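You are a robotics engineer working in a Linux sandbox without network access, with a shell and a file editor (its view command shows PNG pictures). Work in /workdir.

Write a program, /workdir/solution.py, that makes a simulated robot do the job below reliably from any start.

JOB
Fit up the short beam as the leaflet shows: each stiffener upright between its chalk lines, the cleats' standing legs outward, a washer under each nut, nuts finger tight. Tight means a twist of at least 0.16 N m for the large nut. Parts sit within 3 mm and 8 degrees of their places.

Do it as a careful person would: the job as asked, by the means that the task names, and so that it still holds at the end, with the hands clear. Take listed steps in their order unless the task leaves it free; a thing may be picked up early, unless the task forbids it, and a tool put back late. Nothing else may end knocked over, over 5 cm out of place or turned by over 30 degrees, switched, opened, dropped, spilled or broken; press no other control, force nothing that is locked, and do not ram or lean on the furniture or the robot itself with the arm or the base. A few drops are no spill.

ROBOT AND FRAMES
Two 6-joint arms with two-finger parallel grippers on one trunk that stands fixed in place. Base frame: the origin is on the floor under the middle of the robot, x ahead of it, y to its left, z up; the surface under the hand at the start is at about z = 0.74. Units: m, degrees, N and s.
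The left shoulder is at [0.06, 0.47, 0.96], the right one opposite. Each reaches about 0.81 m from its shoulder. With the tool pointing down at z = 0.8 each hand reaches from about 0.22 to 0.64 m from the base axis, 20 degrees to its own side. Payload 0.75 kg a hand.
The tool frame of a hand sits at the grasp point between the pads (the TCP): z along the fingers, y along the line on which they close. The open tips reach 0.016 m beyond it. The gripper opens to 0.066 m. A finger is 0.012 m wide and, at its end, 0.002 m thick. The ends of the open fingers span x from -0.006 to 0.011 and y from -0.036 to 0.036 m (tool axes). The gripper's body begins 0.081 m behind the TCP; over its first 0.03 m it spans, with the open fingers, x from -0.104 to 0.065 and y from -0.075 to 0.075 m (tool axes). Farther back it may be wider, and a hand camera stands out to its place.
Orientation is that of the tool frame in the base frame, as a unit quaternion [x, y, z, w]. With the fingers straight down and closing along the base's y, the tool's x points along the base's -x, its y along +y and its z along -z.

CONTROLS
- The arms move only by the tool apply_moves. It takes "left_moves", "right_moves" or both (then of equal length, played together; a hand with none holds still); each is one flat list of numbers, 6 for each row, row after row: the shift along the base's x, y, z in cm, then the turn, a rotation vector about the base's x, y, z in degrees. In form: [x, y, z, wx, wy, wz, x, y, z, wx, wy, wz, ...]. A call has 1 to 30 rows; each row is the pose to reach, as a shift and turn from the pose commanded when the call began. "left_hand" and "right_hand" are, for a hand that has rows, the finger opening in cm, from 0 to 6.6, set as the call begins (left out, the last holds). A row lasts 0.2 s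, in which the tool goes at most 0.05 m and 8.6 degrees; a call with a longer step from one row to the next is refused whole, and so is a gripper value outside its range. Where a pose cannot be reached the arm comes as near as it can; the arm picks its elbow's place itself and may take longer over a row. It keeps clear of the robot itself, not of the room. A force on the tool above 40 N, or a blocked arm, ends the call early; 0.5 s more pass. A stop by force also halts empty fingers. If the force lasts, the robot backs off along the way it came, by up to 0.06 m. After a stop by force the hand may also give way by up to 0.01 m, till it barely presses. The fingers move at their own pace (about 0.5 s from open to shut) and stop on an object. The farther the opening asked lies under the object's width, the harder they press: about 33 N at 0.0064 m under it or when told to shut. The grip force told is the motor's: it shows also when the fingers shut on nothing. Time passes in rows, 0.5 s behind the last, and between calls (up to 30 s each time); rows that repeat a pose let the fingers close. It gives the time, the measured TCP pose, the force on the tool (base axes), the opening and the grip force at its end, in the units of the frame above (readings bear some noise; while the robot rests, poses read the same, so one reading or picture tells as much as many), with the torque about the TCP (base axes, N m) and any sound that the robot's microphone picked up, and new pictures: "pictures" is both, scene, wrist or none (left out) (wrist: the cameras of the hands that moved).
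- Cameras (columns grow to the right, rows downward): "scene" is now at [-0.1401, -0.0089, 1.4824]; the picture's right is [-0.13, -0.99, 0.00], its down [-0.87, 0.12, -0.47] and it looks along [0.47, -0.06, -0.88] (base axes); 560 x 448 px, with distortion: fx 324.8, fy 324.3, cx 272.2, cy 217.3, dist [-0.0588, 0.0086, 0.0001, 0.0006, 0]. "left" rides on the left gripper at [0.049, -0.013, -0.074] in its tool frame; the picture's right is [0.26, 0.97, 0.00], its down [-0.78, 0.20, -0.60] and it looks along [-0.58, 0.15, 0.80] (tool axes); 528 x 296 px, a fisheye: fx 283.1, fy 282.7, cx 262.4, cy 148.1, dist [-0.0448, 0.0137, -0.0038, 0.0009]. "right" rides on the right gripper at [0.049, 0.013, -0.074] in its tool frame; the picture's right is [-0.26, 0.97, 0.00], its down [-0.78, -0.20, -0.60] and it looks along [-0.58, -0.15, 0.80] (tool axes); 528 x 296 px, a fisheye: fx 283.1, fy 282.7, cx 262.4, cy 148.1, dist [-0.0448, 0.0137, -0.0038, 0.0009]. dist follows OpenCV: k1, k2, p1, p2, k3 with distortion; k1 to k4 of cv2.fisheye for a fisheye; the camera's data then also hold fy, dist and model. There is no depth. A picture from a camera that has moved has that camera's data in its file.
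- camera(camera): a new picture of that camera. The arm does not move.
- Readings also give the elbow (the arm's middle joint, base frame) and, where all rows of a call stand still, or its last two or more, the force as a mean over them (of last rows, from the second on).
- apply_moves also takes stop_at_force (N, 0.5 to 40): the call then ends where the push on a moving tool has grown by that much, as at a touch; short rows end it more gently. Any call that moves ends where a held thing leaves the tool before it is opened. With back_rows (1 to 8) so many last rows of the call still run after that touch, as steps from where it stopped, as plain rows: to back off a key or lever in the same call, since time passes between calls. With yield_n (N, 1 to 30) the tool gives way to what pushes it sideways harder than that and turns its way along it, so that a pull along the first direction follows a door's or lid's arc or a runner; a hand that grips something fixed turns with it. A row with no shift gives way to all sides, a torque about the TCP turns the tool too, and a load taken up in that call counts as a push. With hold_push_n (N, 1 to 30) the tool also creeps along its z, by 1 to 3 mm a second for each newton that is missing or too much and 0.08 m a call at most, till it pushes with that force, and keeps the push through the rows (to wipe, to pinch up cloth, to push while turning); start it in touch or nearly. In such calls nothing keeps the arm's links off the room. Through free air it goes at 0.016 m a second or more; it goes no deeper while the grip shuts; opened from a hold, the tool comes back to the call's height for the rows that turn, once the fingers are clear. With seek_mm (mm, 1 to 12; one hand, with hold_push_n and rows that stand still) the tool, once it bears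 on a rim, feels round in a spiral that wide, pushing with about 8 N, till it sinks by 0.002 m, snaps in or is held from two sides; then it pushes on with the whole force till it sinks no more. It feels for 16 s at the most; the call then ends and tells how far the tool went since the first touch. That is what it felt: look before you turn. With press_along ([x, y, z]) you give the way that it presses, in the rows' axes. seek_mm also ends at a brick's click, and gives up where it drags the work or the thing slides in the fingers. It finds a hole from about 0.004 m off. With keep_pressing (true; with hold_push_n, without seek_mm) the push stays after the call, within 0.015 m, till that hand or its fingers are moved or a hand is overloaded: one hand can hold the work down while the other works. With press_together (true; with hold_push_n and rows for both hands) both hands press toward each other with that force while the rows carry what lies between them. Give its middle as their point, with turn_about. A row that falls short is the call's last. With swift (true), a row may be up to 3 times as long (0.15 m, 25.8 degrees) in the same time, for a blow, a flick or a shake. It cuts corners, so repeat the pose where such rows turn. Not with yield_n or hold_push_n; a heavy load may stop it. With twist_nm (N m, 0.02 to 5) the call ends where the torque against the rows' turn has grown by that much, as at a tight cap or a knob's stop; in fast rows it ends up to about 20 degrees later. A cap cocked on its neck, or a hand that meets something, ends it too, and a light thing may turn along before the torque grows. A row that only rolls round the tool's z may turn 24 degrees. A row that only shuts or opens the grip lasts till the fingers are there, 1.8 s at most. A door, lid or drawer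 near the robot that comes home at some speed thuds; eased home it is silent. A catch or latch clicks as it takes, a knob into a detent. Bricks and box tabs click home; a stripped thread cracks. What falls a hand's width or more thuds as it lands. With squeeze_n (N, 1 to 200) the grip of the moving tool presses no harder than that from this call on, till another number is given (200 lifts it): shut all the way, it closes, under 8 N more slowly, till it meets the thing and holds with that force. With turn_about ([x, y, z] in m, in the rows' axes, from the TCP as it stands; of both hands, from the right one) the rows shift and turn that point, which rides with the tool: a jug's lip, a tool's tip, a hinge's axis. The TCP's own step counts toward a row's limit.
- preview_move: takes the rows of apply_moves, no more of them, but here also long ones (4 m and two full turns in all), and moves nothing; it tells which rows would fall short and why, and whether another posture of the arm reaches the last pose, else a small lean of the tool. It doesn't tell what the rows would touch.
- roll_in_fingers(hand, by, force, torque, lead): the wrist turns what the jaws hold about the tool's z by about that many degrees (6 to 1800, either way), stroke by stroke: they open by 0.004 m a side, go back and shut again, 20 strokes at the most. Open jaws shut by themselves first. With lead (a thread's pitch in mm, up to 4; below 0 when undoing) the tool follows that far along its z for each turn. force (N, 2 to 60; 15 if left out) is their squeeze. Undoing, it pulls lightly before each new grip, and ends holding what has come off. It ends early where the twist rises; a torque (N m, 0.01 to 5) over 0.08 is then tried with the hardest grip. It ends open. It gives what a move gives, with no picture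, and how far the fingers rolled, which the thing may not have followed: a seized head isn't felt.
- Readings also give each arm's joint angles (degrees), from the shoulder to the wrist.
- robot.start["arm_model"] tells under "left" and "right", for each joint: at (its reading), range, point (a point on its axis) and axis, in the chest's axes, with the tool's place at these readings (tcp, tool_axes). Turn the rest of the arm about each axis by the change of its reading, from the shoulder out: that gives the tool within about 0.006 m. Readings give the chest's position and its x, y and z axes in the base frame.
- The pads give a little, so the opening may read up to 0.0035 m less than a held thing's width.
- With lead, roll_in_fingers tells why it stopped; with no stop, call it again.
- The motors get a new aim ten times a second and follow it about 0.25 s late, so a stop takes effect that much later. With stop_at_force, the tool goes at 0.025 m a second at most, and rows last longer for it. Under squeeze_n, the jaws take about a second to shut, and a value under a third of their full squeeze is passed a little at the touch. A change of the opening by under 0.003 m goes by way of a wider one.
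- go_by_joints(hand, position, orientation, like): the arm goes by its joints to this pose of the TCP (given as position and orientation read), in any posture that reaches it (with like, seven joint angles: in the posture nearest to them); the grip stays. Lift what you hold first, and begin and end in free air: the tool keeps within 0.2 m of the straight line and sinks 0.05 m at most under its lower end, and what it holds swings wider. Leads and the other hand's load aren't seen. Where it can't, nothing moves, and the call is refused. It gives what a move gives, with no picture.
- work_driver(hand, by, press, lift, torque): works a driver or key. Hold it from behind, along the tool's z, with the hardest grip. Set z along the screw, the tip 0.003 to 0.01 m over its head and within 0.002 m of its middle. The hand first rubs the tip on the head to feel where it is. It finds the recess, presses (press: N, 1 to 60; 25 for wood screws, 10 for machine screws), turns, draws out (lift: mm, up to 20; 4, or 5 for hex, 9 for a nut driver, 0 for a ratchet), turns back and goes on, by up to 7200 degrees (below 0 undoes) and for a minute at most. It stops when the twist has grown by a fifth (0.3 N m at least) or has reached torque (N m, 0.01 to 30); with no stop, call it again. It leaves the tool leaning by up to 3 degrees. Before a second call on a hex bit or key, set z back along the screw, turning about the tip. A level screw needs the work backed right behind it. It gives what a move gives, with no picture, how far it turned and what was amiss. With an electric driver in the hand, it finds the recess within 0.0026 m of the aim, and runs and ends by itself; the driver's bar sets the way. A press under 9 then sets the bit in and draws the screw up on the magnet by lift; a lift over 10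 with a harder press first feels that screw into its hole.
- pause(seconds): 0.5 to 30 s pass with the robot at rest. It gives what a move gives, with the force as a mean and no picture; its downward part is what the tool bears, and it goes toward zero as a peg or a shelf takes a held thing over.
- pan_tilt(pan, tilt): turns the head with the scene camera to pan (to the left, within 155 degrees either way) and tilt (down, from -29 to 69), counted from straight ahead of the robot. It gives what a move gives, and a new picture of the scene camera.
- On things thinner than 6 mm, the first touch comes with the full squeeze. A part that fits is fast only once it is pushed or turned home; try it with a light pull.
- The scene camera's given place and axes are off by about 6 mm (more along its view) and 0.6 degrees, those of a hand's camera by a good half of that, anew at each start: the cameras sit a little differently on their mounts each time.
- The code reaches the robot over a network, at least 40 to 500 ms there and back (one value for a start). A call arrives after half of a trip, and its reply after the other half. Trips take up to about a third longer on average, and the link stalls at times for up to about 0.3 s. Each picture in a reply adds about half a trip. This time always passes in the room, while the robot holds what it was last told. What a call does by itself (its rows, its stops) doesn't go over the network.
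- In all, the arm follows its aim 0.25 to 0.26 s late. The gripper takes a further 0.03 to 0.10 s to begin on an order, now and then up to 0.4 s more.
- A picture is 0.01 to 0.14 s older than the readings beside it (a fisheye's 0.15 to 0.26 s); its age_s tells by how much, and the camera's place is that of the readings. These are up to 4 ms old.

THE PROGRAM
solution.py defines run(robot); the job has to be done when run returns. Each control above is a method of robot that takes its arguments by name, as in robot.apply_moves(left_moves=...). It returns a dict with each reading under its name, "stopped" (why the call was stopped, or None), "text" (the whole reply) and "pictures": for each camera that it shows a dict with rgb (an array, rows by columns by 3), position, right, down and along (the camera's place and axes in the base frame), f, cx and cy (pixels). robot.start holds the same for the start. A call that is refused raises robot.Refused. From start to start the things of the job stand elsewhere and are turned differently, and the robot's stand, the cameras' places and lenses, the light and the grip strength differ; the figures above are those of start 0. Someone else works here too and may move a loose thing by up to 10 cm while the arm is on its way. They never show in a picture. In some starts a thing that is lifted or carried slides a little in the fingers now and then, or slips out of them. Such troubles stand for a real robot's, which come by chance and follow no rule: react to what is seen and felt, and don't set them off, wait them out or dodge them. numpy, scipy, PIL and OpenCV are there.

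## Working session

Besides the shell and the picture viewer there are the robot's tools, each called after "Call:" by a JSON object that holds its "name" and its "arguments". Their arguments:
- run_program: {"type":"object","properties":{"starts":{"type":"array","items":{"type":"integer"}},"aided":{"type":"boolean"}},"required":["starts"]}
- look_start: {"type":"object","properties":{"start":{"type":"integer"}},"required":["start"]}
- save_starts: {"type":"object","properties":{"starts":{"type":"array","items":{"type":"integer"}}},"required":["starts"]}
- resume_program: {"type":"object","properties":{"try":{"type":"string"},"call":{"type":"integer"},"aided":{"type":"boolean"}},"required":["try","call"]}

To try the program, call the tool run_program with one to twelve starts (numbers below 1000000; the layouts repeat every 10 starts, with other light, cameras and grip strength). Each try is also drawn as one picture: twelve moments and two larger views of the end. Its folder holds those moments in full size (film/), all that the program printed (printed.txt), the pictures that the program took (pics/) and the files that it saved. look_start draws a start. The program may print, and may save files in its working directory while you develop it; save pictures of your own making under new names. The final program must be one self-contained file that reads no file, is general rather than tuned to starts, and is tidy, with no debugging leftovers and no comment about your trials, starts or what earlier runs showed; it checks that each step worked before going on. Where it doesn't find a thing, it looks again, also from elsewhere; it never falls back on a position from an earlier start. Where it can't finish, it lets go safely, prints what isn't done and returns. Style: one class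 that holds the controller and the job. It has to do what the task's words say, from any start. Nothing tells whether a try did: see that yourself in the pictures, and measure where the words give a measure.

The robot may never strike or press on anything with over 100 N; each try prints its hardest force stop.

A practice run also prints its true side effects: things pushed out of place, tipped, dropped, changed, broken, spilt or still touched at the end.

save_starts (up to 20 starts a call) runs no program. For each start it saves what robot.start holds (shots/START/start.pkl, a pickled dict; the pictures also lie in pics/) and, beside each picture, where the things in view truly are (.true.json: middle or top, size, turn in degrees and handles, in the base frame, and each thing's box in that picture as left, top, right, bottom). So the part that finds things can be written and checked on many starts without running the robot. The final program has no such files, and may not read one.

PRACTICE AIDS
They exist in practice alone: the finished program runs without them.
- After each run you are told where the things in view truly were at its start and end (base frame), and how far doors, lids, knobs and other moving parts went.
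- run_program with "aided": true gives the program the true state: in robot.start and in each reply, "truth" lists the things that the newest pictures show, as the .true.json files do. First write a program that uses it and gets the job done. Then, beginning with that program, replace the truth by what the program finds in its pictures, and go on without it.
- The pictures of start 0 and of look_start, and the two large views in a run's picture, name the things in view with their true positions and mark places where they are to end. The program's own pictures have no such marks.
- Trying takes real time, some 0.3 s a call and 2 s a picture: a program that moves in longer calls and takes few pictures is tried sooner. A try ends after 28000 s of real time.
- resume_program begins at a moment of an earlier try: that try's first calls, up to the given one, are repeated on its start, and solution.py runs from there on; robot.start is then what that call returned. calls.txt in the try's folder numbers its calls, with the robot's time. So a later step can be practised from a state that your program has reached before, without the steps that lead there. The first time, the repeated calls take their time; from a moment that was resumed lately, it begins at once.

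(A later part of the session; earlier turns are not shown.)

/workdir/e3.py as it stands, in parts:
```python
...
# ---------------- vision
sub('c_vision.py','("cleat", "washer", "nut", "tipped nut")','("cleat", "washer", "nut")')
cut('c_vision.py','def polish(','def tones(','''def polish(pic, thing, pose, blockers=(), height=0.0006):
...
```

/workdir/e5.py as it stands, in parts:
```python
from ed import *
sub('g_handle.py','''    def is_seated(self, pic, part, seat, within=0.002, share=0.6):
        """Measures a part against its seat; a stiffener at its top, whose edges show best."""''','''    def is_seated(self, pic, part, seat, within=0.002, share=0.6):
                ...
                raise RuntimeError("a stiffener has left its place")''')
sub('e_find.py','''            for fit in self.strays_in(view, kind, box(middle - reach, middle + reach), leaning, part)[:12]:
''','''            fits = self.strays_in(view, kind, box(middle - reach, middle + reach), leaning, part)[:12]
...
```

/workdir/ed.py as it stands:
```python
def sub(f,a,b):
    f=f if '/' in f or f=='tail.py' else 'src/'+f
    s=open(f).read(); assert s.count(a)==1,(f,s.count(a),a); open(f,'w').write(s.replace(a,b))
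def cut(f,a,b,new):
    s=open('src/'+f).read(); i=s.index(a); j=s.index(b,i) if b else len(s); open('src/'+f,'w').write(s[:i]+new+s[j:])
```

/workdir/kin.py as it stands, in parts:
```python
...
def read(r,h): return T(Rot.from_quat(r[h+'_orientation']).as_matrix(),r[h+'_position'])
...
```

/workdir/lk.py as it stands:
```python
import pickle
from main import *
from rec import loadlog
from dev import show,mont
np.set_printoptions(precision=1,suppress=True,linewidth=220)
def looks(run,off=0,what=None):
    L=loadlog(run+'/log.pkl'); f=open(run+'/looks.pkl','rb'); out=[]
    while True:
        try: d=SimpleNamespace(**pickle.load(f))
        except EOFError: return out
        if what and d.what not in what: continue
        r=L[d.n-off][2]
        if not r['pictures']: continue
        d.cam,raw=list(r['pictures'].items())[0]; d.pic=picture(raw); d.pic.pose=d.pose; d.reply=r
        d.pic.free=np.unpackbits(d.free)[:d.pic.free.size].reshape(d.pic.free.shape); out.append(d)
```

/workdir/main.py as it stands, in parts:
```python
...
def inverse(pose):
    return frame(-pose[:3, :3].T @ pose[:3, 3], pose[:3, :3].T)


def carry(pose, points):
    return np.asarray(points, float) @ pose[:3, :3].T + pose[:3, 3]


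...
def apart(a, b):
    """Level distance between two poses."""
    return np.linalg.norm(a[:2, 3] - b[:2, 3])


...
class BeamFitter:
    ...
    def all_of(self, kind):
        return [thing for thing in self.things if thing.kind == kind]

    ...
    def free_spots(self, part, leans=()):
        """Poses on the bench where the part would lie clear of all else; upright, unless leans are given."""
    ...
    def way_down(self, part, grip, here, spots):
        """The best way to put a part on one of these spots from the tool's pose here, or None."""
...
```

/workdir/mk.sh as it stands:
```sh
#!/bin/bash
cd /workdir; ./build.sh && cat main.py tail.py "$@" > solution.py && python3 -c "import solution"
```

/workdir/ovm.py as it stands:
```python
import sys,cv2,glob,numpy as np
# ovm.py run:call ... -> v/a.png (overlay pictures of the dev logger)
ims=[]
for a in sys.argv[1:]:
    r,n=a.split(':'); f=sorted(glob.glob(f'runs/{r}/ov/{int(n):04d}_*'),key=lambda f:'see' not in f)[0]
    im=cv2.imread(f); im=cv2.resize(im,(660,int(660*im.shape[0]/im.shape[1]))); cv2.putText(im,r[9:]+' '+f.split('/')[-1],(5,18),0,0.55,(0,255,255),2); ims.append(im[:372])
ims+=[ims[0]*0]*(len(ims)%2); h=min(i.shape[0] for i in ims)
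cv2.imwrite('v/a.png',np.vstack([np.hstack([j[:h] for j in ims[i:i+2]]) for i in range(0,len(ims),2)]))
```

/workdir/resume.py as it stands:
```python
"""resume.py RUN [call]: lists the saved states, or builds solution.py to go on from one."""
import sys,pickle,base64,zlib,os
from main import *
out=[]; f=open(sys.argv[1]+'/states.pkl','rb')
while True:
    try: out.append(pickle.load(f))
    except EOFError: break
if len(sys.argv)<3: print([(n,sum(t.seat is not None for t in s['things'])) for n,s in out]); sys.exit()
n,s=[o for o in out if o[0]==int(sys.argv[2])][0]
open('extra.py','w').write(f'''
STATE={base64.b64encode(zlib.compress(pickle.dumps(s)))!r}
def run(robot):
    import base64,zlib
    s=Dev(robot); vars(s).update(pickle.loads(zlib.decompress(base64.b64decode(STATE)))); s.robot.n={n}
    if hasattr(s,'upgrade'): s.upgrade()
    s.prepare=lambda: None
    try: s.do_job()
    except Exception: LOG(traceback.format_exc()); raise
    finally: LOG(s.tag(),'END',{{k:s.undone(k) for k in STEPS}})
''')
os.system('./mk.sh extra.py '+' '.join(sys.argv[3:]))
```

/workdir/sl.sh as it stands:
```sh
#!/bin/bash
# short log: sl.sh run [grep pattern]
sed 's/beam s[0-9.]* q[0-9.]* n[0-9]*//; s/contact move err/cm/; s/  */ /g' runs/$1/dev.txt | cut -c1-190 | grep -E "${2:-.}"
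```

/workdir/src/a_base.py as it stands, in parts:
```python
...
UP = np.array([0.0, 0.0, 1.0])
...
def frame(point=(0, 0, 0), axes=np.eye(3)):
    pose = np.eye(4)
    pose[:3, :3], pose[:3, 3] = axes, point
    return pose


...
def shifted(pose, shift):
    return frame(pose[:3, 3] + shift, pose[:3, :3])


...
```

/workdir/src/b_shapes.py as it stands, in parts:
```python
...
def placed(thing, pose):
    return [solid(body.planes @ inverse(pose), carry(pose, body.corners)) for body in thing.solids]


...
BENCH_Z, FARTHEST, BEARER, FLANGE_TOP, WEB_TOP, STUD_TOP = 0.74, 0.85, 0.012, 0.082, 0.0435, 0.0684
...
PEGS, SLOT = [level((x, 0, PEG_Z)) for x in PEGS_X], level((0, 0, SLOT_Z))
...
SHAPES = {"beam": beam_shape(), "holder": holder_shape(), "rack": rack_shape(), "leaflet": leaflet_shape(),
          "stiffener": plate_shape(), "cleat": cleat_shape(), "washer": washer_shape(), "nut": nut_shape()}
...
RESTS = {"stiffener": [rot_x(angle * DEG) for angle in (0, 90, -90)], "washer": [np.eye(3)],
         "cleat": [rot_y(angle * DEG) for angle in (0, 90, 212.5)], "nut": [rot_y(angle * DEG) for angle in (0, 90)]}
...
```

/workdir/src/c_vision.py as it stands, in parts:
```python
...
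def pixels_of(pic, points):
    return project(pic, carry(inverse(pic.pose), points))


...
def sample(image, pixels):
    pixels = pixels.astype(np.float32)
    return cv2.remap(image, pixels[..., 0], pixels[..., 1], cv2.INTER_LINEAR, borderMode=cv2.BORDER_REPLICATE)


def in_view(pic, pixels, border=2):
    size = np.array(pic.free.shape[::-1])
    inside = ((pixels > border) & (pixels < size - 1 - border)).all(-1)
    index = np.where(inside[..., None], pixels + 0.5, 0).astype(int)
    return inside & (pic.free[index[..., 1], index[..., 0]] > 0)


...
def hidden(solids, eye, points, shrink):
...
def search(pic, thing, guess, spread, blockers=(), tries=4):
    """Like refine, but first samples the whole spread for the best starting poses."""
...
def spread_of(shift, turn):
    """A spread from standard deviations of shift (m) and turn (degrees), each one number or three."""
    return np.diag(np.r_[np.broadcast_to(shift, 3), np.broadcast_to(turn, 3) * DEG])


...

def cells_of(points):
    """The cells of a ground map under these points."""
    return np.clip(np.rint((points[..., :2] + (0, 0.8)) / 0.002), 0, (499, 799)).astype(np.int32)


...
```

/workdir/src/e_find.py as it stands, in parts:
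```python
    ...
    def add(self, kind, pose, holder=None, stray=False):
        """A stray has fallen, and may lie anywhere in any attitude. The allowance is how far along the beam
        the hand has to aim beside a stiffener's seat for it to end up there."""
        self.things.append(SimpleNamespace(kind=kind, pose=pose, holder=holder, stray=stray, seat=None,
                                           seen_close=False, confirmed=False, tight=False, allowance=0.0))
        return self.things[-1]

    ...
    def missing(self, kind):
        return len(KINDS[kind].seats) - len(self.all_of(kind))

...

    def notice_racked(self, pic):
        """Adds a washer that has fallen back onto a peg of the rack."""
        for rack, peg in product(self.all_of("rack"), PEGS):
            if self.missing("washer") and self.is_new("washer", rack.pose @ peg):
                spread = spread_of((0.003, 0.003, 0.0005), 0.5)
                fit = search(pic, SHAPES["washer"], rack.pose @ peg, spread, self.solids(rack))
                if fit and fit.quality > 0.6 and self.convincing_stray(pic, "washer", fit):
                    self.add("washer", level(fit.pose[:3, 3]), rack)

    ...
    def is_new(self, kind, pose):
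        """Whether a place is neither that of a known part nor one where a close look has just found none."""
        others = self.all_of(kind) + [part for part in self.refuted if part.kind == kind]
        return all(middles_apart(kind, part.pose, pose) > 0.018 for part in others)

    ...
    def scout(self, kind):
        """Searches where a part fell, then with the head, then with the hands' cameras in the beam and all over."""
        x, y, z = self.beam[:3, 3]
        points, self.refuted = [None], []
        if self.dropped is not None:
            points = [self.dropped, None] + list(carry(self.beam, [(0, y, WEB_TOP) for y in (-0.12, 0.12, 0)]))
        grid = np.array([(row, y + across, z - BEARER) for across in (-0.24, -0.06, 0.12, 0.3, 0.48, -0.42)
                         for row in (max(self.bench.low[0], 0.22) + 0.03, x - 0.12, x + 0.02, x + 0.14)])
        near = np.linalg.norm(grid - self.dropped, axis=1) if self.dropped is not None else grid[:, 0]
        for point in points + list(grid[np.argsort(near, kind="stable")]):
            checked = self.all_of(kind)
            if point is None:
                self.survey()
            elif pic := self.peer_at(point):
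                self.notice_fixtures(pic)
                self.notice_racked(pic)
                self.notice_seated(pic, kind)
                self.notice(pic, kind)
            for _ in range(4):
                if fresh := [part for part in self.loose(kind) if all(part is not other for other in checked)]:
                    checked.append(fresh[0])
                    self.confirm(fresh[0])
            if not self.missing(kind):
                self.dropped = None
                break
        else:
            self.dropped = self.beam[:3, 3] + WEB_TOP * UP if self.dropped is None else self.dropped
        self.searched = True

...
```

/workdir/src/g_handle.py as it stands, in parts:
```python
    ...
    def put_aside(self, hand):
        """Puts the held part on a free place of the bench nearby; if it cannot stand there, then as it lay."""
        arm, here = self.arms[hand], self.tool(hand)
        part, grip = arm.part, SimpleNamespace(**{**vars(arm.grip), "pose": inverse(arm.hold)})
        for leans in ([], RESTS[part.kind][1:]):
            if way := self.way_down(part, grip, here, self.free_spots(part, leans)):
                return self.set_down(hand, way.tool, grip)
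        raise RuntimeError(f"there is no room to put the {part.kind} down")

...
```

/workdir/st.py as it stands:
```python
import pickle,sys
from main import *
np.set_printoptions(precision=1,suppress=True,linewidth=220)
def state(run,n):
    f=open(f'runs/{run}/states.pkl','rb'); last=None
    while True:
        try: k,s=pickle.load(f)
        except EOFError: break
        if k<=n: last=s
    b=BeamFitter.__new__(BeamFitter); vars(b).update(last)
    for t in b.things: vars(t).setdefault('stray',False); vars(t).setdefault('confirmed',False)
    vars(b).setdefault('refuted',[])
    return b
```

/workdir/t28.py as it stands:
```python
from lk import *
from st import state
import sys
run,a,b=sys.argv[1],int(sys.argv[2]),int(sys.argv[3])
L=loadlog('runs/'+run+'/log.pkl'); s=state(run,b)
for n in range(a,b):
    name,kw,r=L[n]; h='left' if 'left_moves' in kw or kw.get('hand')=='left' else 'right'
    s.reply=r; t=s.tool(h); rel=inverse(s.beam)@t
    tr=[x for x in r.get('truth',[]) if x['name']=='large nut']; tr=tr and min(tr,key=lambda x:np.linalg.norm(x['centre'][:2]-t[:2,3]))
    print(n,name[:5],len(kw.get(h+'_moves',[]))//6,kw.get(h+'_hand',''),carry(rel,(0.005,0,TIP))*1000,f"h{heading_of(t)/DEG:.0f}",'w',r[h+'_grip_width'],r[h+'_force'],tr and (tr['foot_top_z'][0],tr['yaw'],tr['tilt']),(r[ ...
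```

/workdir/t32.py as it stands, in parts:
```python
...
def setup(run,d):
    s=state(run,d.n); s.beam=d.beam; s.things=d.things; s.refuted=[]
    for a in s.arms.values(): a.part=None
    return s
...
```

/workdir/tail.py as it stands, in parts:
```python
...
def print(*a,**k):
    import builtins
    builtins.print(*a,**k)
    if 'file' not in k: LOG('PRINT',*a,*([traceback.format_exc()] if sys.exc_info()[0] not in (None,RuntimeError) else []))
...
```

View /workdir/v/a.png

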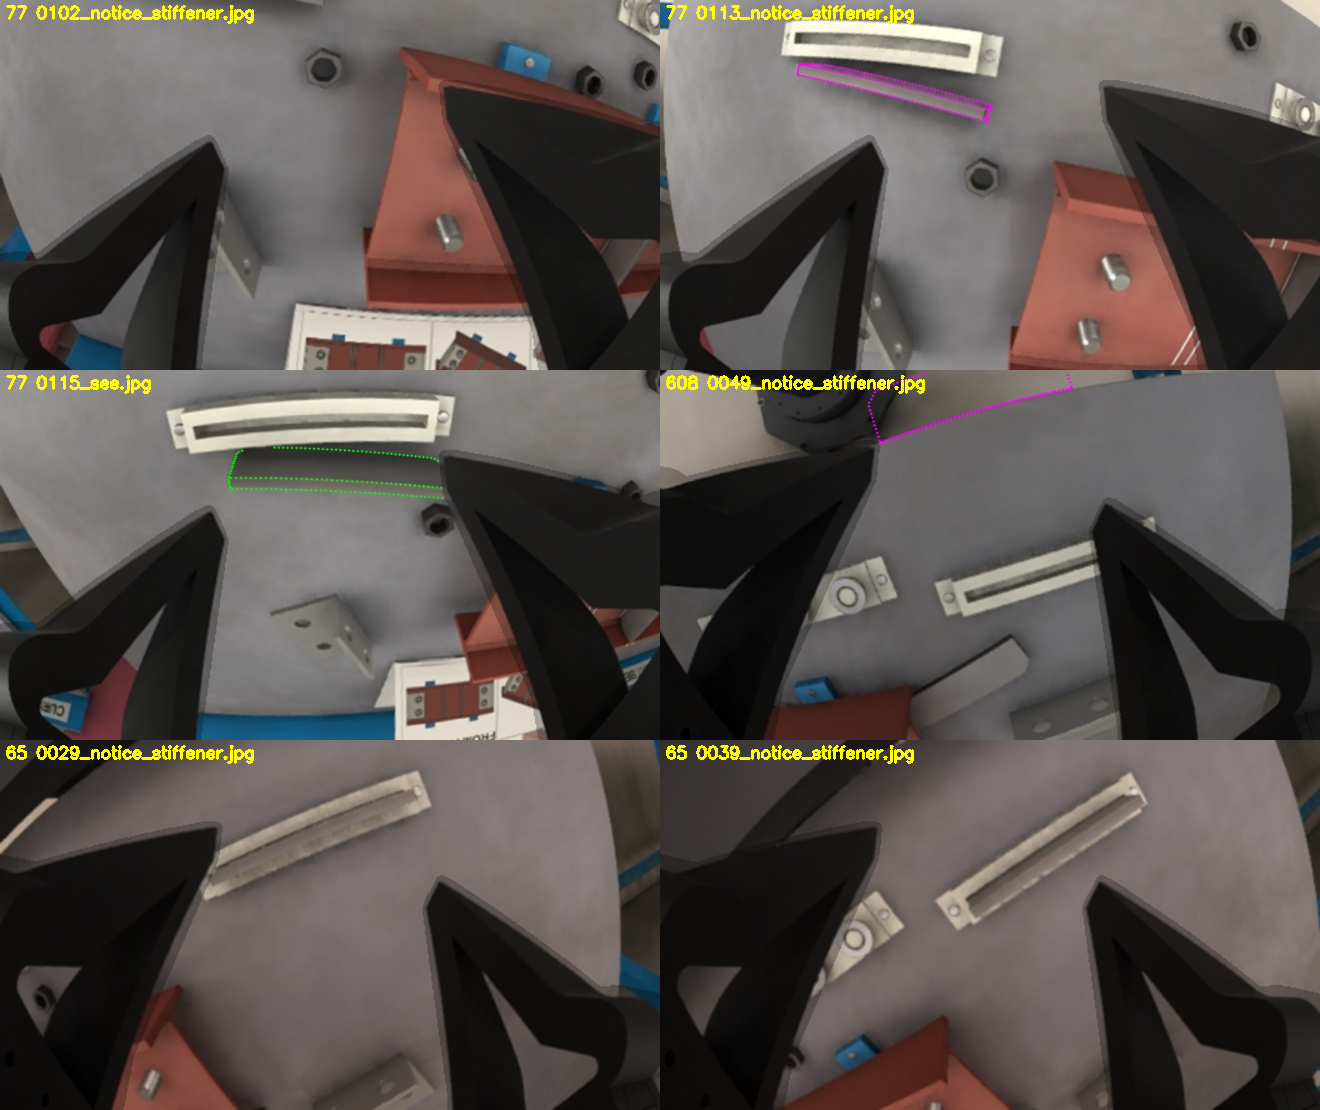

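```bash
cd /workdir && cat > t37.py <<'EOF'
# stiffener back in its holder: rim brightness, true against empty slots
from t32 import *
RIM=np.array([(x,y,0.012) for x in np.linspace(-0.06,0.06,13) for y in (-0.012,-0.01,-0.008,0.008,0.01,0.012)])
def rimtest(pic,pose):
    rim=carry(pose,RIM); px=pixels_of(pic,rim); seen=in_view(pic,px)
    behind=hidden(placed(SHAPES['stiffener'],pose@SLOT),pic.pose[:3,3],rim,0.001)
    front=RIM[:,1]*(inverse(pose)@pic.pose)[1,3]>0
    light=sample(pic.rgb.mean(2),px[None])[0]
    if min((behind&seen).sum(),(front&seen).sum())<6: return None
    return np.median(light[behind&seen])/np.median(light[front&seen])
for run in sys.argv[1:]:
    out=[]
    for d in looks('runs/'+run,0,['see','held','notice_stiffener','notice_cleat','notice_nut']):
        if not d.pic.fisheye: continue
        s=setup(run,d)
        for holder in s.all_of('holder'):
            pose=holder.pose@SLOT
            if np.linalg.norm((pose-d.pic.pose)[:3,3])<0.35:
                part=[p for p in s.all_of('stiffener') if apart(p.pose,pose)<0.02]
                if d.what=='held' and d.kind=='stiffener': continue
                f=search(d.pic,SHAPES['full holder'],holder.pose,spread_of((0.002,0.002,0.0005),(0.2,0.2,0.7)))
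                aside=(inverse(pose)@d.pic.pose)[:3,3]*1000
                if f and f.size>30 and (r:=rimtest(d.pic,f.pose)) is not None: out.append((round(float(r),2),round(f.share,2),round(f.quality,2),int(f.size),bool(part),d.n,d.what[:3],aside.astype(int).tolist()))
    print(run)
    for o in sorted(out,key=lambda o:-o[1])[:9]: print('  ',*o)
EOF
OMP_NUM_THREADS=1 python3 t37.py 030_start65 026_start608 030_start77 030_start64 026_start602 026_start606
```

```text
030_start65
   0.62 0.98 0.73 135 True 19 see [-95, -12, 108]
   0.76 0.91 0.82 89 True 62 not [-60, 51, 255]
   0.77 0.9 0.8 169 True 56 not [106, 58, 256]
   0.78 0.87 0.78 178 False 39 not [41, -57, 262]
026_start608
   0.64 0.96 0.72 109 True 18 see [-128, -17, 123]
   0.62 0.91 0.68 121 True 19 see [-105, -13, 91]
   0.59 0.86 0.56 90 True 70 not [-64, 99, 258]
   0.71 0.84 0.66 172 True 64 not [82, 49, 244]
   0.6 0.84 0.65 105 True 66 not [112, 111, 255]
   1.01 0.74 0.47 100 False 49 not [45, -108, 254]
   1.0 0.54 0.43 86 False 51 see [-35, -260, 196]
   1.0 0.54 0.43 86 False 51 not [-35, -260, 196]
   1.0 0.49 0.39 93 False 50 see [26, -163, 230]
030_start77
   0.76 0.92 0.75 117 True 90 see [-126, 20, 126]
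   0.74 0.9 0.72 117 True 91 see [-100, 11, 92]
   0.89 0.81 0.61 179 False 115 see [1, 91, 208]
   1.0 0.8 0.7 55 False 230 see [242, -138, 74]
   1.01 0.72 0.66 56 False 163 see [-265, 34, 105]
   1.02 0.58 0.52 85 False 799 not [101, 126, 255]
   1.0 0.53 0.44 95 False 229 see [240, -162, 105]
   1.02 0.51 0.33 105 False 200 see [51, -37, 118]
   1.02 0.42 0.34 99 False 193 hel [-93, -95, 102]
030_start64
   0.69 0.98 0.74 109 True 18 see [-123, -18, 132]
   0.69 0.95 0.79 122 True 19 see [-101, -13, 98]
   0.81 0.9 0.71 112 True 36 see [-127, 14, 132]
   0.75 0.9 0.72 121 True 37 see [-107, 10, 98]
   0.96 0.72 0.69 63 False 609 see [231, 49, 141]
   1.01 0.66 0.51 67 False 85 hel [-87, 60, 102]
   1.02 0.61 0.45 64 False 90 see [-108, 59, 117]
   0.94 0.61 0.46 124 False 156 see [147, -78, 176]
   0.99 0.61 0.56 111 False 157 see [147, -79, 135]
026_start602
   0.67 0.98 0.89 138 True 19 see [-82, -12, 111]
   0.66 0.98 0.91 140 True 66 see [-89, 13, 118]
   0.93 0.76 0.51 146 False 40 see [-10, -75, 206]
   1.1 0.66 0.65 74 False 41 see [-45, 14, 108]
   0.99 0.6 0.52 45 False 85 see [-33, 177, 183]
   0.99 0.52 0.43 43 False 113 see [53, -184, 190]
   1.0 0.51 0.42 121 False 136 hel [132, -225, 171]
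   1.02 0.47 0.4 118 False 135 hel [132, -224, 193]
026_start606
   0.6 0.99 0.9 131 True 51 see [-91, 12, 109]
   0.54 0.94 0.84 146 True 19 see [-68, -14, 126]
   1.02 0.52 0.42 69 False 29 not [139, -162, 218]
   1.01 0.5 0.43 66 False 30 see [146, -156, 210]
   1.04 0.43 0.32 114 False 135 see [-65, -192, 241]
```

```bash
cd /workdir && ./sl.sh 030_start68 | grep -n -B6 -A8 "left the tool" | cut -c1-170 | tail -22; python3 t28.py 030_start68 205 208; for r in runs/0{24,25,26,30}_start*; do python3 - $r <<'EOF'
import sys,re
L=open(sys.argv[1]+'/dev.txt').read().split('\n'); kind=None; out=[]; n=0
for i,l in enumerate(L):
    if m:=re.search(r'PLAN (\w+)',l): kind=m.group(1)
    if 'grasp w' in l: n+=1
    if 'strokes' in l: kind='turn'
    if m:=re.search(r'!\d+ stopped in row (\d+).*left the tool',l):
        if kind!='turn': out.append(f"{kind[:2]}#{n}r{m.group(1)}")
if out: print(sys.argv[1][5:],n,*out)
EOF
done 2>&1 | grep -v "^02[46]_start[3456]0" | head -40
```

```text
130-200/451s CONFIRM nut [-155.6 -89.9 -11.7] y-30 -> True [-157.1 -88.8 -11.7] y-11 true [0.439, -0.089] z0.74 y45 t0 0s
131-200/451s PLAN nut [-157.1 -88.8 -11.7] y-11 -> 1 seat left c1.0 t30 h-41>43 0s
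132-202/463s see True s0.84 q0.68 n72 [-156. -89.1 -11.9] y-17 moved [ 1.1 -0.2 -0.2] true [0.439, -0.089] z0.74 y45 t0
133-202/463s PLAN nut [-156. -89.1 -11.9] y-17 -> 1 seat left c0.9 t30 h-47>43 0s
134-203/467s see True s0.86 q0.72 n75 [-155.9 -89.7 -12.2] y-16 moved [ 0.1 -0.6 -0.3] true [0.439, -0.089] z0.74 y45 t0
135-206/472s grasp w 0.0229 26.7 off [1.2 0.8 0.1]
136: !207 stopped in row 11 (left hand): the held thing left the tool; the commanded pose is now the measured one heard: thud
137:PRINT Trouble: the left arm's move ended early: stopped in row 11 (left hand): the held thing left the tool; the commanded pose is now the measured one
138- !208 heard: thud, thud
139-213/489s notice nut [('nut', '[ 8.6 127.9 57.1] y45 L29')]
140-215/506s see False nofit [ 8.6 127.9 57.1] y45 L29 moved [0. 0. 0.] true [0.407, -0.056] z0.0 y-105 t0
141-217/516s see False nofit [ 8.6 127.9 57.1] y45 L29 moved [0. 0. 0.] true [0.407, -0.056] z0.0 y-105 t0
142-217/516s notice nut []
143-217/516s CONFIRM nut [ 8.6 127.9 57.1] y45 L29 -> False [ 8.6 127.9 57.1] y45 L29 true [0.407, -0.056] z0.0 y-105 t0 16s
144-219/538s survey le[853 11] ra[418 106] ho[ 447 -343] ho[448 341] nu[ 458 -119] nu[ 465 -200] nu[ 497 -276]
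145-220/544s notice nut []
205 apply 5  [-156.2  -88.5   -4.8] h-46 w 0.0357 [-4.2, 7.8, 1.0] (0.74, 45.0, 0) 
206 apply 1 0.0 [-154.7  -88.5   -4.4] h-46 w 0.0229 [-2.4, 4.0, 0.4] (0.74, 45.0, 1) 
207 apply 26  [-152.8  -88.   117. ] h-46 w 0.0 [2.9, -4.6, 0.3] (0.74, 8.0, 0) stopped in row 11 (left hand):
024_start46 1 st#1r24
024_start48 15 wa#6r8
024_start51 2 st#2r9
024_start57 21 cl#6r18
024_start59 8 cl#3r11
025_start51 3 cl#3r17
025_start59 3 cl#3r13
025_start600 6 st#1r1
030_start64 16 cl#4r9
030_start65 1 st#1r8
030_start67 20 cl#8r18 nu#19r12
030_start68 11 nu#11r11
030_start77 21 st#5r16
```

View /workdir/runs/030_start68/film.png

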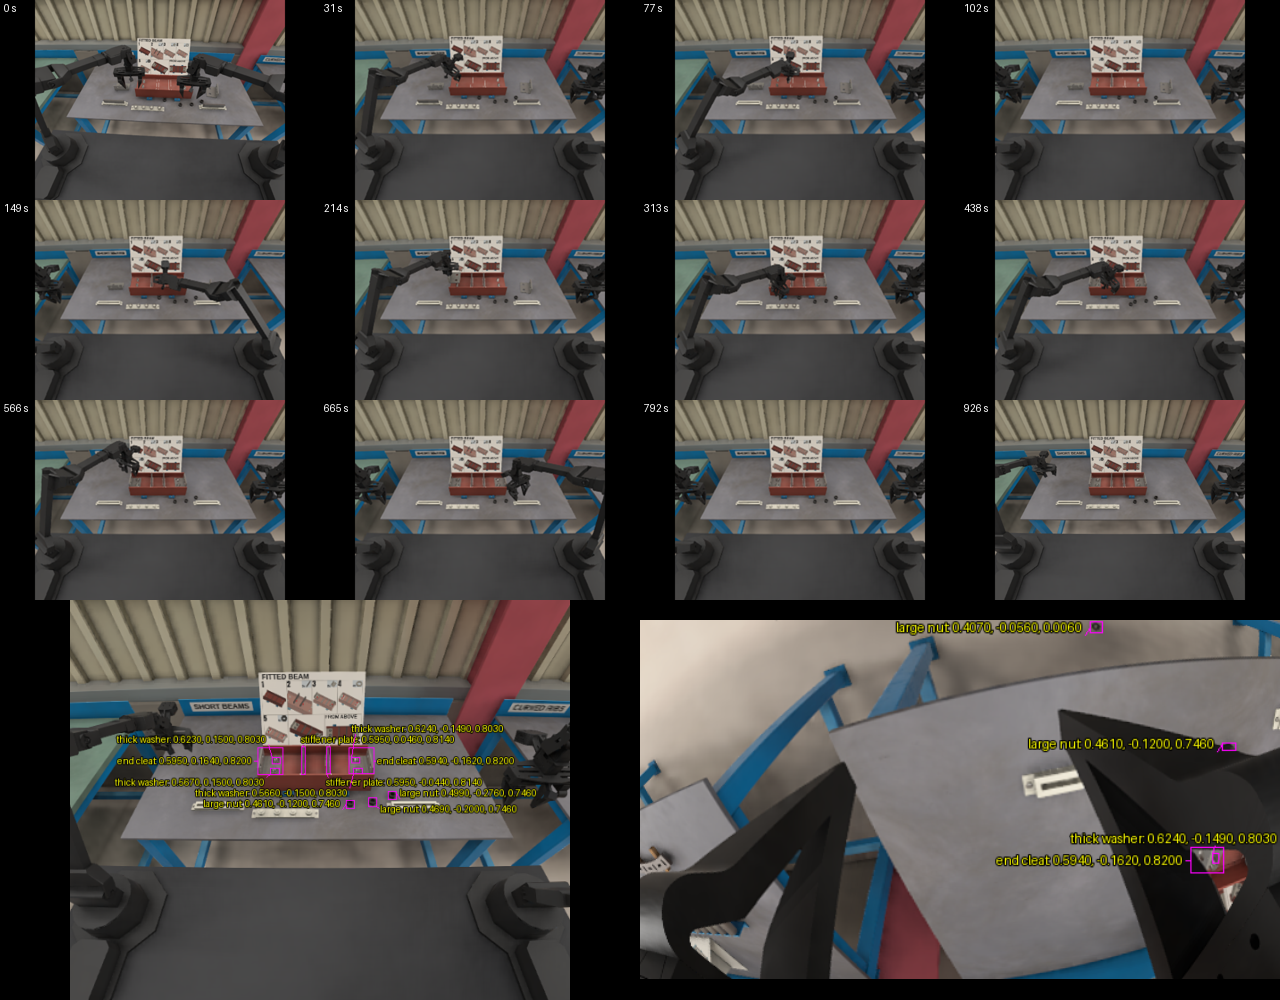

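```bash
cd /workdir && cp -r src src_bak7 && python3 - <<'EOF'
from ed import *
sub('g_handle.py','''        """Puts the held part on a free place of the bench nearby; if it cannot stand there, then as it lay."""
''','''        """Puts the held part on a free place of the bench nearby; if it cannot stand there, then as it lay.
        Where the fingertips reach below it, it is let go that much higher."""
''')
sub('g_handle.py','''        for leans in ([], RESTS[part.kind][1:]):
            if way := self.way_down(part, grip, here, self.free_spots(part, leans)):
''','''        for rise, leans in product((0, 0.006, 0.012, 0.02), ([], RESTS[part.kind][1:])):
            spots = [shifted(spot, rise * UP) for spot in self.free_spots(part, leans)]
            if way := self.way_down(part, grip, here, spots):
''')
sub('c_vision.py','''def cells_of(points):''','''def rim_shade(pic, holder):
    """The brightness of a holder's pale rim where a stiffener in it would hide it, against that of the near rim."""
    rim = np.array(list(product(np.linspace(-0.06, 0.06, 13), (-0.012, -0.01, -0.008, 0.008, 0.01, 0.012), [0.012])))
    pixels, eye = pixels_of(pic, carry(holder, rim)), (inverse(holder) @ pic.pose)[:3, 3]
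    light, seen = sample(pic.rgb.mean(2), pixels[None])[0], in_view(pic, pixels)
    far = light[seen & hidden(placed(SHAPES["stiffener"], SLOT), eye, rim, 0.001)]
    near = light[seen & (rim[:, 1] * eye[1] > 0)]
    return np.median(far) / max(np.median(near), 1) if min(len(far), len(near)) > 5 else np.inf


def cells_of(points):''')
sub('e_find.py','''    def notice_racked(self, pic):
        """Adds a washer that has fallen back onto a peg of the rack."""
''','''    def notice_stowed(self, pic):
        """Adds a stiffener that has fallen back into its holder, or a washer onto a peg of the rack."""
        for holder in self.all_of("holder"):
            if self.missing("stiffener") and self.is_new("stiffener", holder.pose @ SLOT):
                fit = search(pic, SHAPES["full holder"], holder.pose, spread_of((0.002, 0.002, 0.0005), 0.5))
                if fit and fit.size > 30 and fit.share > 0.8 and rim_shade(pic, fit.pose) < 0.85:
                    self.add("stiffener", holder.pose @ SLOT, holder)
''')
sub('e_find.py','self.notice_racked(pic)','self.notice_stowed(pic)')
sub('e_find.py','''            points = [self.dropped, None] + list(carry(self.beam, [(0, y, WEB_TOP) for y in (-0.12, 0.12, 0)]))
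''','''            below = [holder.pose for holder in self.all_of("holder") if apart(holder.pose, frame(self.dropped)) < 0.04]
            beside = [carry(pose, (0, aside, 0)) for pose in below for aside in (-0.07, 0.07) if kind == "stiffener"]
            in_beam = list(carry(self.beam, [(0, along, WEB_TOP) for along in (-0.12, 0.12, 0)]))
            points = [self.dropped, *beside, None, *in_beam]
''')
EOF
grep -n "def carry" -A4 src/a_base.py; grep -n "def apart" -A4 src/a_base.py; grep -n "def between" -A12 src/a_base.py; ./build.sh; python3 resume.py runs/030_start62 | tail -3;  python3 resume.py runs/030_start65 | head -5
```

```text
54:def carry(pose, points):
55-    return np.asarray(points, float) @ pose[:3, :3].T + pose[:3, 3]
56-
57-
58-def shifted(pose, shift):
111:def apart(a, b):
112-    """Level distance between two poses."""
113-    return np.linalg.norm(a[:2, 3] - b[:2, 3])
114-
115-
83:def between(start, end, stride, turn=6 * DEG):
84-    """Poses on the straight way from start (left out) to end."""
85-    step = gap(start, end)
86-    count = int(max(np.linalg.norm(step[:3]) / stride, np.linalg.norm(step[3:]) / turn)) + 1
87-    return [moved(start, step * (i + 1) / count) for i in range(count)]
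88-
89-
90-def adjoint(pose):
91-    axes = pose[:3, :3]
92-    return np.block([[axes, np.cross(pose[:3, 3], axes.T).T], [np.zeros((3, 3)), axes]])
93-
94-
95-def yaw_of(pose):
[(17, 0), (41, 1), (62, 2), (65, 2), (79, 3), (104, 4)]
[(17, 0), (26, 0)]
```

```bash
cd /workdir && python3 resumes.py 030_start62:104:washer:3 030_start65:26:stiffener:1
```

```text
(no output)
```

Call:
{"name": "resume_program", "arguments": {"try": "030_start65", "call": 26, "aided": true}}

```text
start 65: the program ran to its end; ended at 140 s after 23 calls; force stops 0; side effects: none; picture: runs/031_start65/film.png
truly, at the start (base frame, m): stiffener plate middle [0.3, 0.295, 0.762], turned -90.0 degrees; end cleat middle [0.568, 0.253, 0.765], turned -166.0 degrees; stiffener plate middle [0.3, -0.395, 0.762], turned -90.0 degrees; end cleat middle [0.415, -0.321, 0.765], turned 19.0 degrees; thick washer middle [0.27, 0.136, 0.758], turned -90.0 degrees; thick washer middle [0.27, 0.082, 0.758], turned -90.0 degrees; thick washer middle [0.27, 0.028, 0.758], turned -90.0 degrees; thick washer middle [0.27, -0.026, 0.758], turned -90.0 degrees; large nut middle [0.324, -0.02, 0.746], turned 15.0 degrees; large nut middle [0.345, -0.222, 0.746], turned 42.0 degrees; large nut middle [0.219, -0.161, 0.746], turned 24.0 degrees; large nut middle [0.224, -0.222, 0.746], turned 33.0 degrees; beam leaflet middle [0.663, -0.114, 0.873], turned -92.0 degrees
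truly, at the end (base frame, m): stiffener plate middle [0.445, -0.004, 0.814], turned 0.0 degrees; end cleat middle [0.568, 0.253, 0.765], turned -166.0 degrees; stiffener plate middle [0.3, -0.395, 0.762], turned -90.0 degrees; end cleat middle [0.415, -0.321, 0.765], turned 19.0 degrees; thick washer middle [0.27, 0.136, 0.758], turned -90.0 degrees; thick washer middle [0.27, 0.082, 0.758], turned -90.0 degrees; thick washer middle [0.27, 0.028, 0.758], turned -90.0 degrees; thick washer middle [0.27, -0.026, 0.758], turned -90.0 degrees; large nut middle [0.324, -0.02, 0.746], turned 15.0 degrees; large nut middle [0.345, -0.222, 0.746], turned 42.0 degrees; large nut middle [0.219, -0.161, 0.746], turned 24.0 degrees; large nut middle [0.224, -0.222, 0.746], turned 33.0 degrees; beam leaflet middle [0.663, -0.114, 0.873], turned -92.0 degrees
```

Call:
{"name": "resume_program", "arguments": {"try": "030_start62", "call": 104, "aided": true}}

```text
start 62: the program ran to its end; ended at 346 s after 59 calls; force stops 0; side effects: none; picture: runs/032_start62/film.png
truly, at the start (base frame, m): stiffener plate middle [0.35, 0.345, 0.762], turned -90.0 degrees; end cleat middle [0.498, 0.371, 0.765], turned -33.0 degrees; stiffener plate middle [0.35, -0.345, 0.762], turned -90.0 degrees; end cleat middle [0.535, -0.323, 0.765], turned 140.0 degrees; thick washer middle [0.32, 0.186, 0.758], turned -90.0 degrees; thick washer middle [0.32, 0.132, 0.758], turned -90.0 degrees; thick washer middle [0.32, 0.078, 0.758], turned -90.0 degrees; thick washer middle [0.32, 0.024, 0.758], turned -90.0 degrees; large nut middle [0.368, -0.045, 0.746], turned 85.0 degrees; large nut middle [0.292, -0.077, 0.746], turned 35.0 degrees; large nut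 middle [0.388, -0.178, 0.746], turned 31.0 degrees; large nut middle [0.315, -0.186, 0.746], turned 89.0 degrees; beam leaflet middle [0.752, -0.063, 0.873], turned -98.0 degrees
truly, at the end (base frame, m): stiffener plate middle [0.496, 0.044, 0.814], turned 0.0 degrees; end cleat middle [0.496, 0.162, 0.82], turned 89.0 degrees; stiffener plate middle [0.495, -0.045, 0.814], turned -180.0 degrees; end cleat middle [0.496, -0.163, 0.82], turned -90.0 degrees; thick washer middle [0.525, 0.242, 0.742], turned -104.0 degrees; thick washer middle [0.468, 0.15, 0.803], turned -41.0 degrees; thick washer middle [0.32, 0.078, 0.758], turned -90.0 degrees; thick washer middle [0.32, 0.024, 0.758], turned -90.0 degrees; large nut middle [0.368, -0.045, 0.746], turned 85.0 degrees; large nut middle [0.292, -0.077, 0.746], turned 35.0 degrees; large nut middle [0.388, -0.178, 0.746], turned 31.0 degrees; large nut middle [0.315, -0.186, 0.746], turned 89.0 degrees; beam leaflet middle [0.752, -0.063, 0.873], turned -98.0 degrees
Trouble: the hand did not get to the washer
Trouble: the washer has slid too far in the fingers
Trouble: the hand did not get to the washer
```

```bash
cd /workdir && ./sl.sh 031_start65 | cut -c1-160; echo; ./sl.sh 032_start62 | cut -c1-170
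```

```text
29/84s notice stiffener []
30/100s notice stiffener []
31/103s see True s0.95 q0.75 n186 [-145.3 345.1 -9. ] y-90 moved [-0.3 2.3 -0.1] true [0.3, 0.295] z0.743 y-90 t0
31/103s CONFIRM stiffener [-145.1 342.8 -8.9] y-90 -> True [-145.3 345.1 -9. ] y-90 true [0.3, 0.295] z0.743 y-90 t0 0s
31/103s PLAN stiffener [-145.3 345.1 -9. ] y-90 -> 0 seat left c1.5 t25 h-90>0 0s
32/108s see True s0.94 q0.76 n140 [-144.7 342.6 -9.3] y-90 moved [ 0.6 -2.5 -0.3] true [0.3, 0.295] z0.743 y-90 t0
36/114s grasp w 0.0077 33.0 off [-0.3 -0.3 -0. ]
37/120s held [-0.3 -0.1 -0.5] [ 0.1 -0. -0. ] at [ -1.6 44.1 103.4] y-18 lean0.3 true [0.442, -0.004] z0.855 y-18 t0
38/122s held [0.1 0. 0.1] [-0. 0.1 0. ] at [-1.3 43.6 88.5] y-18 lean0.2 true [0.442, -0.004] z0.84 y-18 t0
40/125s cm [-0.1 -0.1 -0.6] F [-0.5, 0.3, -1.2] [-0.2 44.8 68.4] y-18
41/127s cm [-0. -1.6 2. ] F [0.3, -1.0, -1.0] [-0.2 43.3 49.4] y-18
42/129s cm [ 0.6 -2.4 2.8] F [0.5, -0.9, 9.6] [ 0.8 42.4 43.3] y-18
44/133s cm [ 0.1 -1.4 2. ] F [1.1, -1.3, -1.2] [ 1.5 43.4 44.5] y0
45/134s cm [ 0.1 0.3 -2.1] F [4.1, -3.1, -6.7] [ 1.4 45.4 45.4] y0
46/136s cm [ 0.2 -0.9 1.5] F [-0.6, 1.3, 1.6] [ 1.4 43.9 44. ] y0
49/140s seated True [-0.1 46. 44.2] y0 lean0.0 true [0.445, -0.004] z0.795 y0 t0
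GOAL
49/140s END {'stiffener': 1, 'cleat': 2, 'washer': 4, 'nut': 4}

104/233s PLAN washer [-174.6 131.1 4. ] y-90 -> 0 seat left c0.4 t0 h-69>4 0s
106/243s see True s0.91 q0.72 n61 [-175.7 132.2 4.2] y-90 moved [-1.1 1. 0.2] true [0.32, 0.132] z0.756 y-90 t0
107/245s see True s0.71 q0.60 n76 [-176.2 132.5 4.2] y-90 moved [-0.5 0.3 -0.1] true [0.32, 0.132] z0.756 y-90 t0
PRINT Trouble: the hand did not get to the washer
111/250s PLAN washer [-174.7 185.1 4. ] y-90 -> 0 seat left c0.4 t0 h-69>4 0s
112/254s see True s0.84 q0.71 n61 [-175.7 185.4 4.5] y-90 moved [-1. 0.3 0.5] true [0.32, 0.186] z0.756 y-90 t0
113/256s see True s0.75 q0.61 n76 [-176.4 186.3 4.4] y-90 moved [-0.7 0.9 -0.1] true [0.32, 0.186] z0.756 y-90 t0
117/261s grasp w 0.0259 26.0 off [0.6 0.1 0.2]
118/266s held [ 2. -0.2 -4.8] [ 0.7 -1.4 -0. ] at [ 25.4 149.1 98.4] y3 lean1.4 true [0.523, 0.15] z0.845 y-18 t3
119/268s held [ 0.1 -0.1 0. ] [ 0.4 0.1 -0. ] at [ 27.8 149.1 73.6] y3 lean1.4 true [0.525, 0.15] z0.82 y-18 t3
122/272s cm [-0.7 -0.8 4.1] F [-4.0, 2.8, 13.7] [ 27.4 149.2 63.5] y3
123/274s cm [-0.6 0.1 -0.6] F [1.2, 0.2, -2.0] [ 26.7 149.3 70.9] y3
124/275s held [ 0.2 0. -0.3] [0.3 0.2 0. ] at [ 28.1 149.9 77.2] y3 lean1.8 true [0.525, 0.15] z0.823 y-18 t4
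128/280s cm [-1.2 -0.9 4.4] F [-5.7, 3.9, 8.6] [ 26.8 149.1 63.8] y3
129/282s cm [-0.1 0.3 -2. ] F [-1.3, 0.4, -3.0] [ 26.6 149.4 69.9] y3
130/283s held [ 0. -0. -0.] [0.3 0.3 0. ] at [ 30. 147.8 77.1] y3 lean1.9 true [0.528, 0.148] z0.823 y-18 t4
134/288s cm [ 1.3 -1.5 9.2] F [1.3, 1.3, 12.3] [ 31.5 148.4 68.6] y3
135/290s cm [-0.5 0.1 1.1] F [-0.3, 0.3, -2.5] [ 31. 148.5 77.6] y3
136/291s held [ 0.9 0.1 -2.8] [ 0. 14.4 0. ] at [ 23.3 150.4 77.4] y3 L14 lean14.1 true [0.522, 0.151] z0.819 y-19 t12
PRINT Trouble: the washer has slid too far in the fingers
136/291s PUTASIDE left
137/300s held [-0.1 -0.2 0.1] [ 0.2 -1.8 -0. ] beam nofit at [ 25.7 245.8 33.5] y-81 lean1.6 true [0.523, 0.244] z0.78 y-103 t2
139/303s cm [-0.3 -1.2 1.1] F [-4.7, 2.0, 4.3] [ 26.5 244.3 7.1] y-81
142/307s see True s0.97 q0.75 n66 [ 30.2 237.8 -12. ] y-81 moved [ 3.8 -6.4 -0.1] beam nofit true [0.525, 0.242] z0.74 y-104 t0
142/307s PLAN washer [ 30.2 237.8 -12. ] y-81 -> 0 seat left c1.7 t10 h-80>-0 0s
143/311s see True s0.95 q0.77 n72 [ 29.2 238.4 -13.3] y-81 moved [-1. 0.6 -1.3] beam nofit true [0.525, 0.242] z0.74 y-104 t0
PRINT Trouble: the hand did not get to the washer
147/316s PLAN washer [-176.2 132.5 4.2] y-90 -> 1 seat left c0.4 t-10 h-49>-1 1s
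148/322s see True s0.89 q0.68 n64 [-176.2 132.1 4.7] y-90 moved [-0. -0.4 0.6] true [0.32, 0.132] z0.756 y-90 t0
149/324s see True s0.90 q0.68 n78 [-176.4 132.5 5.2] y-90 moved [-0.2 0.4 0.4] true [0.32, 0.132] z0.756 y-90 t0
152/327s grasp w 0.0288 26.0 off [ 0.1 -0.7 -0.3]
153/332s held [ 2.8 0.1 -3.2] [0.1 0. 0. ] at [-28.7 149.9 92.8] y-1 lean0.3 true [0.468, 0.15] z0.839 y-41 t1
154/333s held [-0.4 -0.1 0.3] [ 0.1 0.7 -0. ] at [-26.7 150. 73.7] y-2 lean0.9 true [0.47, 0.151] z0.821 y-42 t1
157/338s cm [-0.3 -0.7 2.9] F [0.2, 1.8, 11.1] [-28.3 149.4 62.3] y-1
158/338s cm [-0.1 -0.5 3.7] F [1.1, -0.1, 13.2] [-28.1 149.4 62.2] y-1
159/340s cm [-0.2 -0.5 8.4] F [-5.2, 1.9, 15.4] [-28.2 149.5 61.9] y-1
160/342s cm [ 0. -0.5 10.3] F [-3.9, 2.7, 20.9] [-28. 149.5 61.8] y-1
163/346s seated True [-28.3 149.6 54.1] y-0 lean0.0 true [0.468, 0.15] z0.801 y-41 t0
GOAL
163/346s END {'stiffener': 0, 'cleat': 0, 'washer': 3, 'nut': 4}
```

```bash
cd /workdir && grep " arm " runs/030_start6[0-9]/dev.txt runs/030_start7[67]/dev.txt | cut -c10-140; python3 t28.py 032_start62 3 14; python3 ovm.py 032_start62:113 032_start62:118 032_start62:154 030_start62:70
```

```text
start60/dev.txt:10/32s arm left True [442.  -52.7 752. ] [ 0.5 -0.3 -0.  -2.9  0.4  0.1] [-0.1  0.4  3.5]
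start60/dev.txt:16/55s arm right True [445.9 -50.9 750.7] [ 1.1  0.4 -0.4 -3.  -0.1 -1. ] [-2.6 -1.2 -2.1]
start61/dev.txt:10/29s arm left True [484.9  -4.2 752.9] [ 0.9 -0.6  0.2 -3.9  2.6  2.3] [ 1.6 -2.2 -3.5]
start61/dev.txt:16/51s arm right True [493.6   3.8 752.3] [-0.5 -0.4 -0.1  3.3 -1.3 -1.7] [-0.3  3.8 -8.8]
start62/dev.txt:10/30s arm left True [483.2   0.6 746.3] [ 0.5 -0.4  0.6 -0.7  3.5  5.1] [ 0.9  0.8 -8.6]
start62/dev.txt:16/52s arm right True [486.7   3.6 748.1] [ 0.2  0.1  0.3  1.1  0.7 -4.5] [-2.2  0.8  2.5]
start63/dev.txt:10/33s arm left True [440.4 -48.8 750.5] [-0.9  0.  -0.   2.1  0.3  1. ] [-3.6  0.5 -4.1]
start63/dev.txt:16/57s arm right True [440.1 -50.6 749.8] [ 0.1  0.5 -0.4 -0.6  1.9  0.4] [-0.7  0.1  3.7]
start64/dev.txt:10/31s arm left True [546.3   0.8 752.1] [-0.3 -0.1 -0.1  1.  -0.3 -0.6] [-1.9  1.4 -0.9]
start64/dev.txt:16/54s arm right True [545.4  -0.9 750.5] [ 0.4  0.   0.  -0.8 -0.5 -1.8] [-3.4  0.9 -1.7]
start65/dev.txt:10/34s arm left True [439.7 -45.7 751.7] [-0.7  0.  -0.2  2.3  1.4  1.9] [ 1.2 -0.7  0.5]
start65/dev.txt:16/57s arm right True [440.3 -45.6 751.7] [-1.  -0.4 -0.   4.5  0.9 -1.4] [-1.  -2.1  3.6]
start66/dev.txt:10/37s arm left True [593.7 -97.8 751.1] [ 0.4 -0.2  0.1 -0.6  1.1  0.4] [ 2.9  1.9 -5.3]
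start66/dev.txt:16/64s arm right True [595.  -97.1 751.1] [-0.7 -0.  -0.2  2.7 -0.2  0.2] [ 0.7 -1.9 -5.8]
start67/dev.txt:10/31s arm left True [602.5 -50.3 751.5] [ 0.8 -0.2  0.1 -1.9 -2.4  1.7] [-2.2  2.1  6.1]
start67/dev.txt:16/54s arm right True [599.9 -52.5 752.2] [-1.1 -0.3 -0.1  2.6 -0.6  1.8] [ 0.  -1.  -3.5]
start68/dev.txt:10/31s arm left True [589.4  -0.3 751.3] [ 0.4 -0.1 -0.2 -1.6  1.7 -4.6] [-3.5  0.9  1.9]
start68/dev.txt:16/55s arm right True [589.7   0.1 751.4] [-0.7 -0.2  0.2  1.9  1.3  2.2] [ 0.9 -1.6  0.5]
start69/dev.txt:10/33s arm left True [491.   49.7 751.8] [ 0.2 -0.1 -0.  -0.7  1.5 -0.1] [ 3.4 -0.2  4.8]
start69/dev.txt:16/57s arm right True [490.3  47.4 749.6] [ 0.1  0.2 -0.1 -0.4  1.5  1. ] [0.6 3.7 4.5]
start76/dev.txt:10/34s arm left True [594.6 -94.6 750.9] [ 0.7 -0.3  0.1 -0.7  1.1  0.3] [-0.4 -2.3 -1.6]
start76/dev.txt:16/57s arm right True [593.5 -95.2 752.1] [-0.6 -0.  -0.2  2.8 -0.2 -0. ] [-1.1 -0.1 -2.7]
start77/dev.txt:10/34s arm left True [598.5 -55.3 751.9] [ 0.4 -0.2  0.3 -2.  -2.5  1.7] [2.  0.5 4.3]
start77/dev.txt:16/59s arm right True [599.9 -53.6 752.1] [-1.2 -0.3 -0.   2.6 -0.5  1.8] [-0.9 -1.3  5.1]Traceback (most recent call last):
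  File "/workdir/t28.py", line 5, in <module>
    L=loadlog('runs/'+run+'/log.pkl'); s=state(run,b)
                                         ~~~~~^^^^^^^
  File "/workdir/st.py", line 10, in state
    b=BeamFitter.__new__(BeamFitter); vars(b).update(last)
                                      ~~~~~~~~~~~~~~^^^^^^
TypeError: 'NoneType' object is not iterable
```

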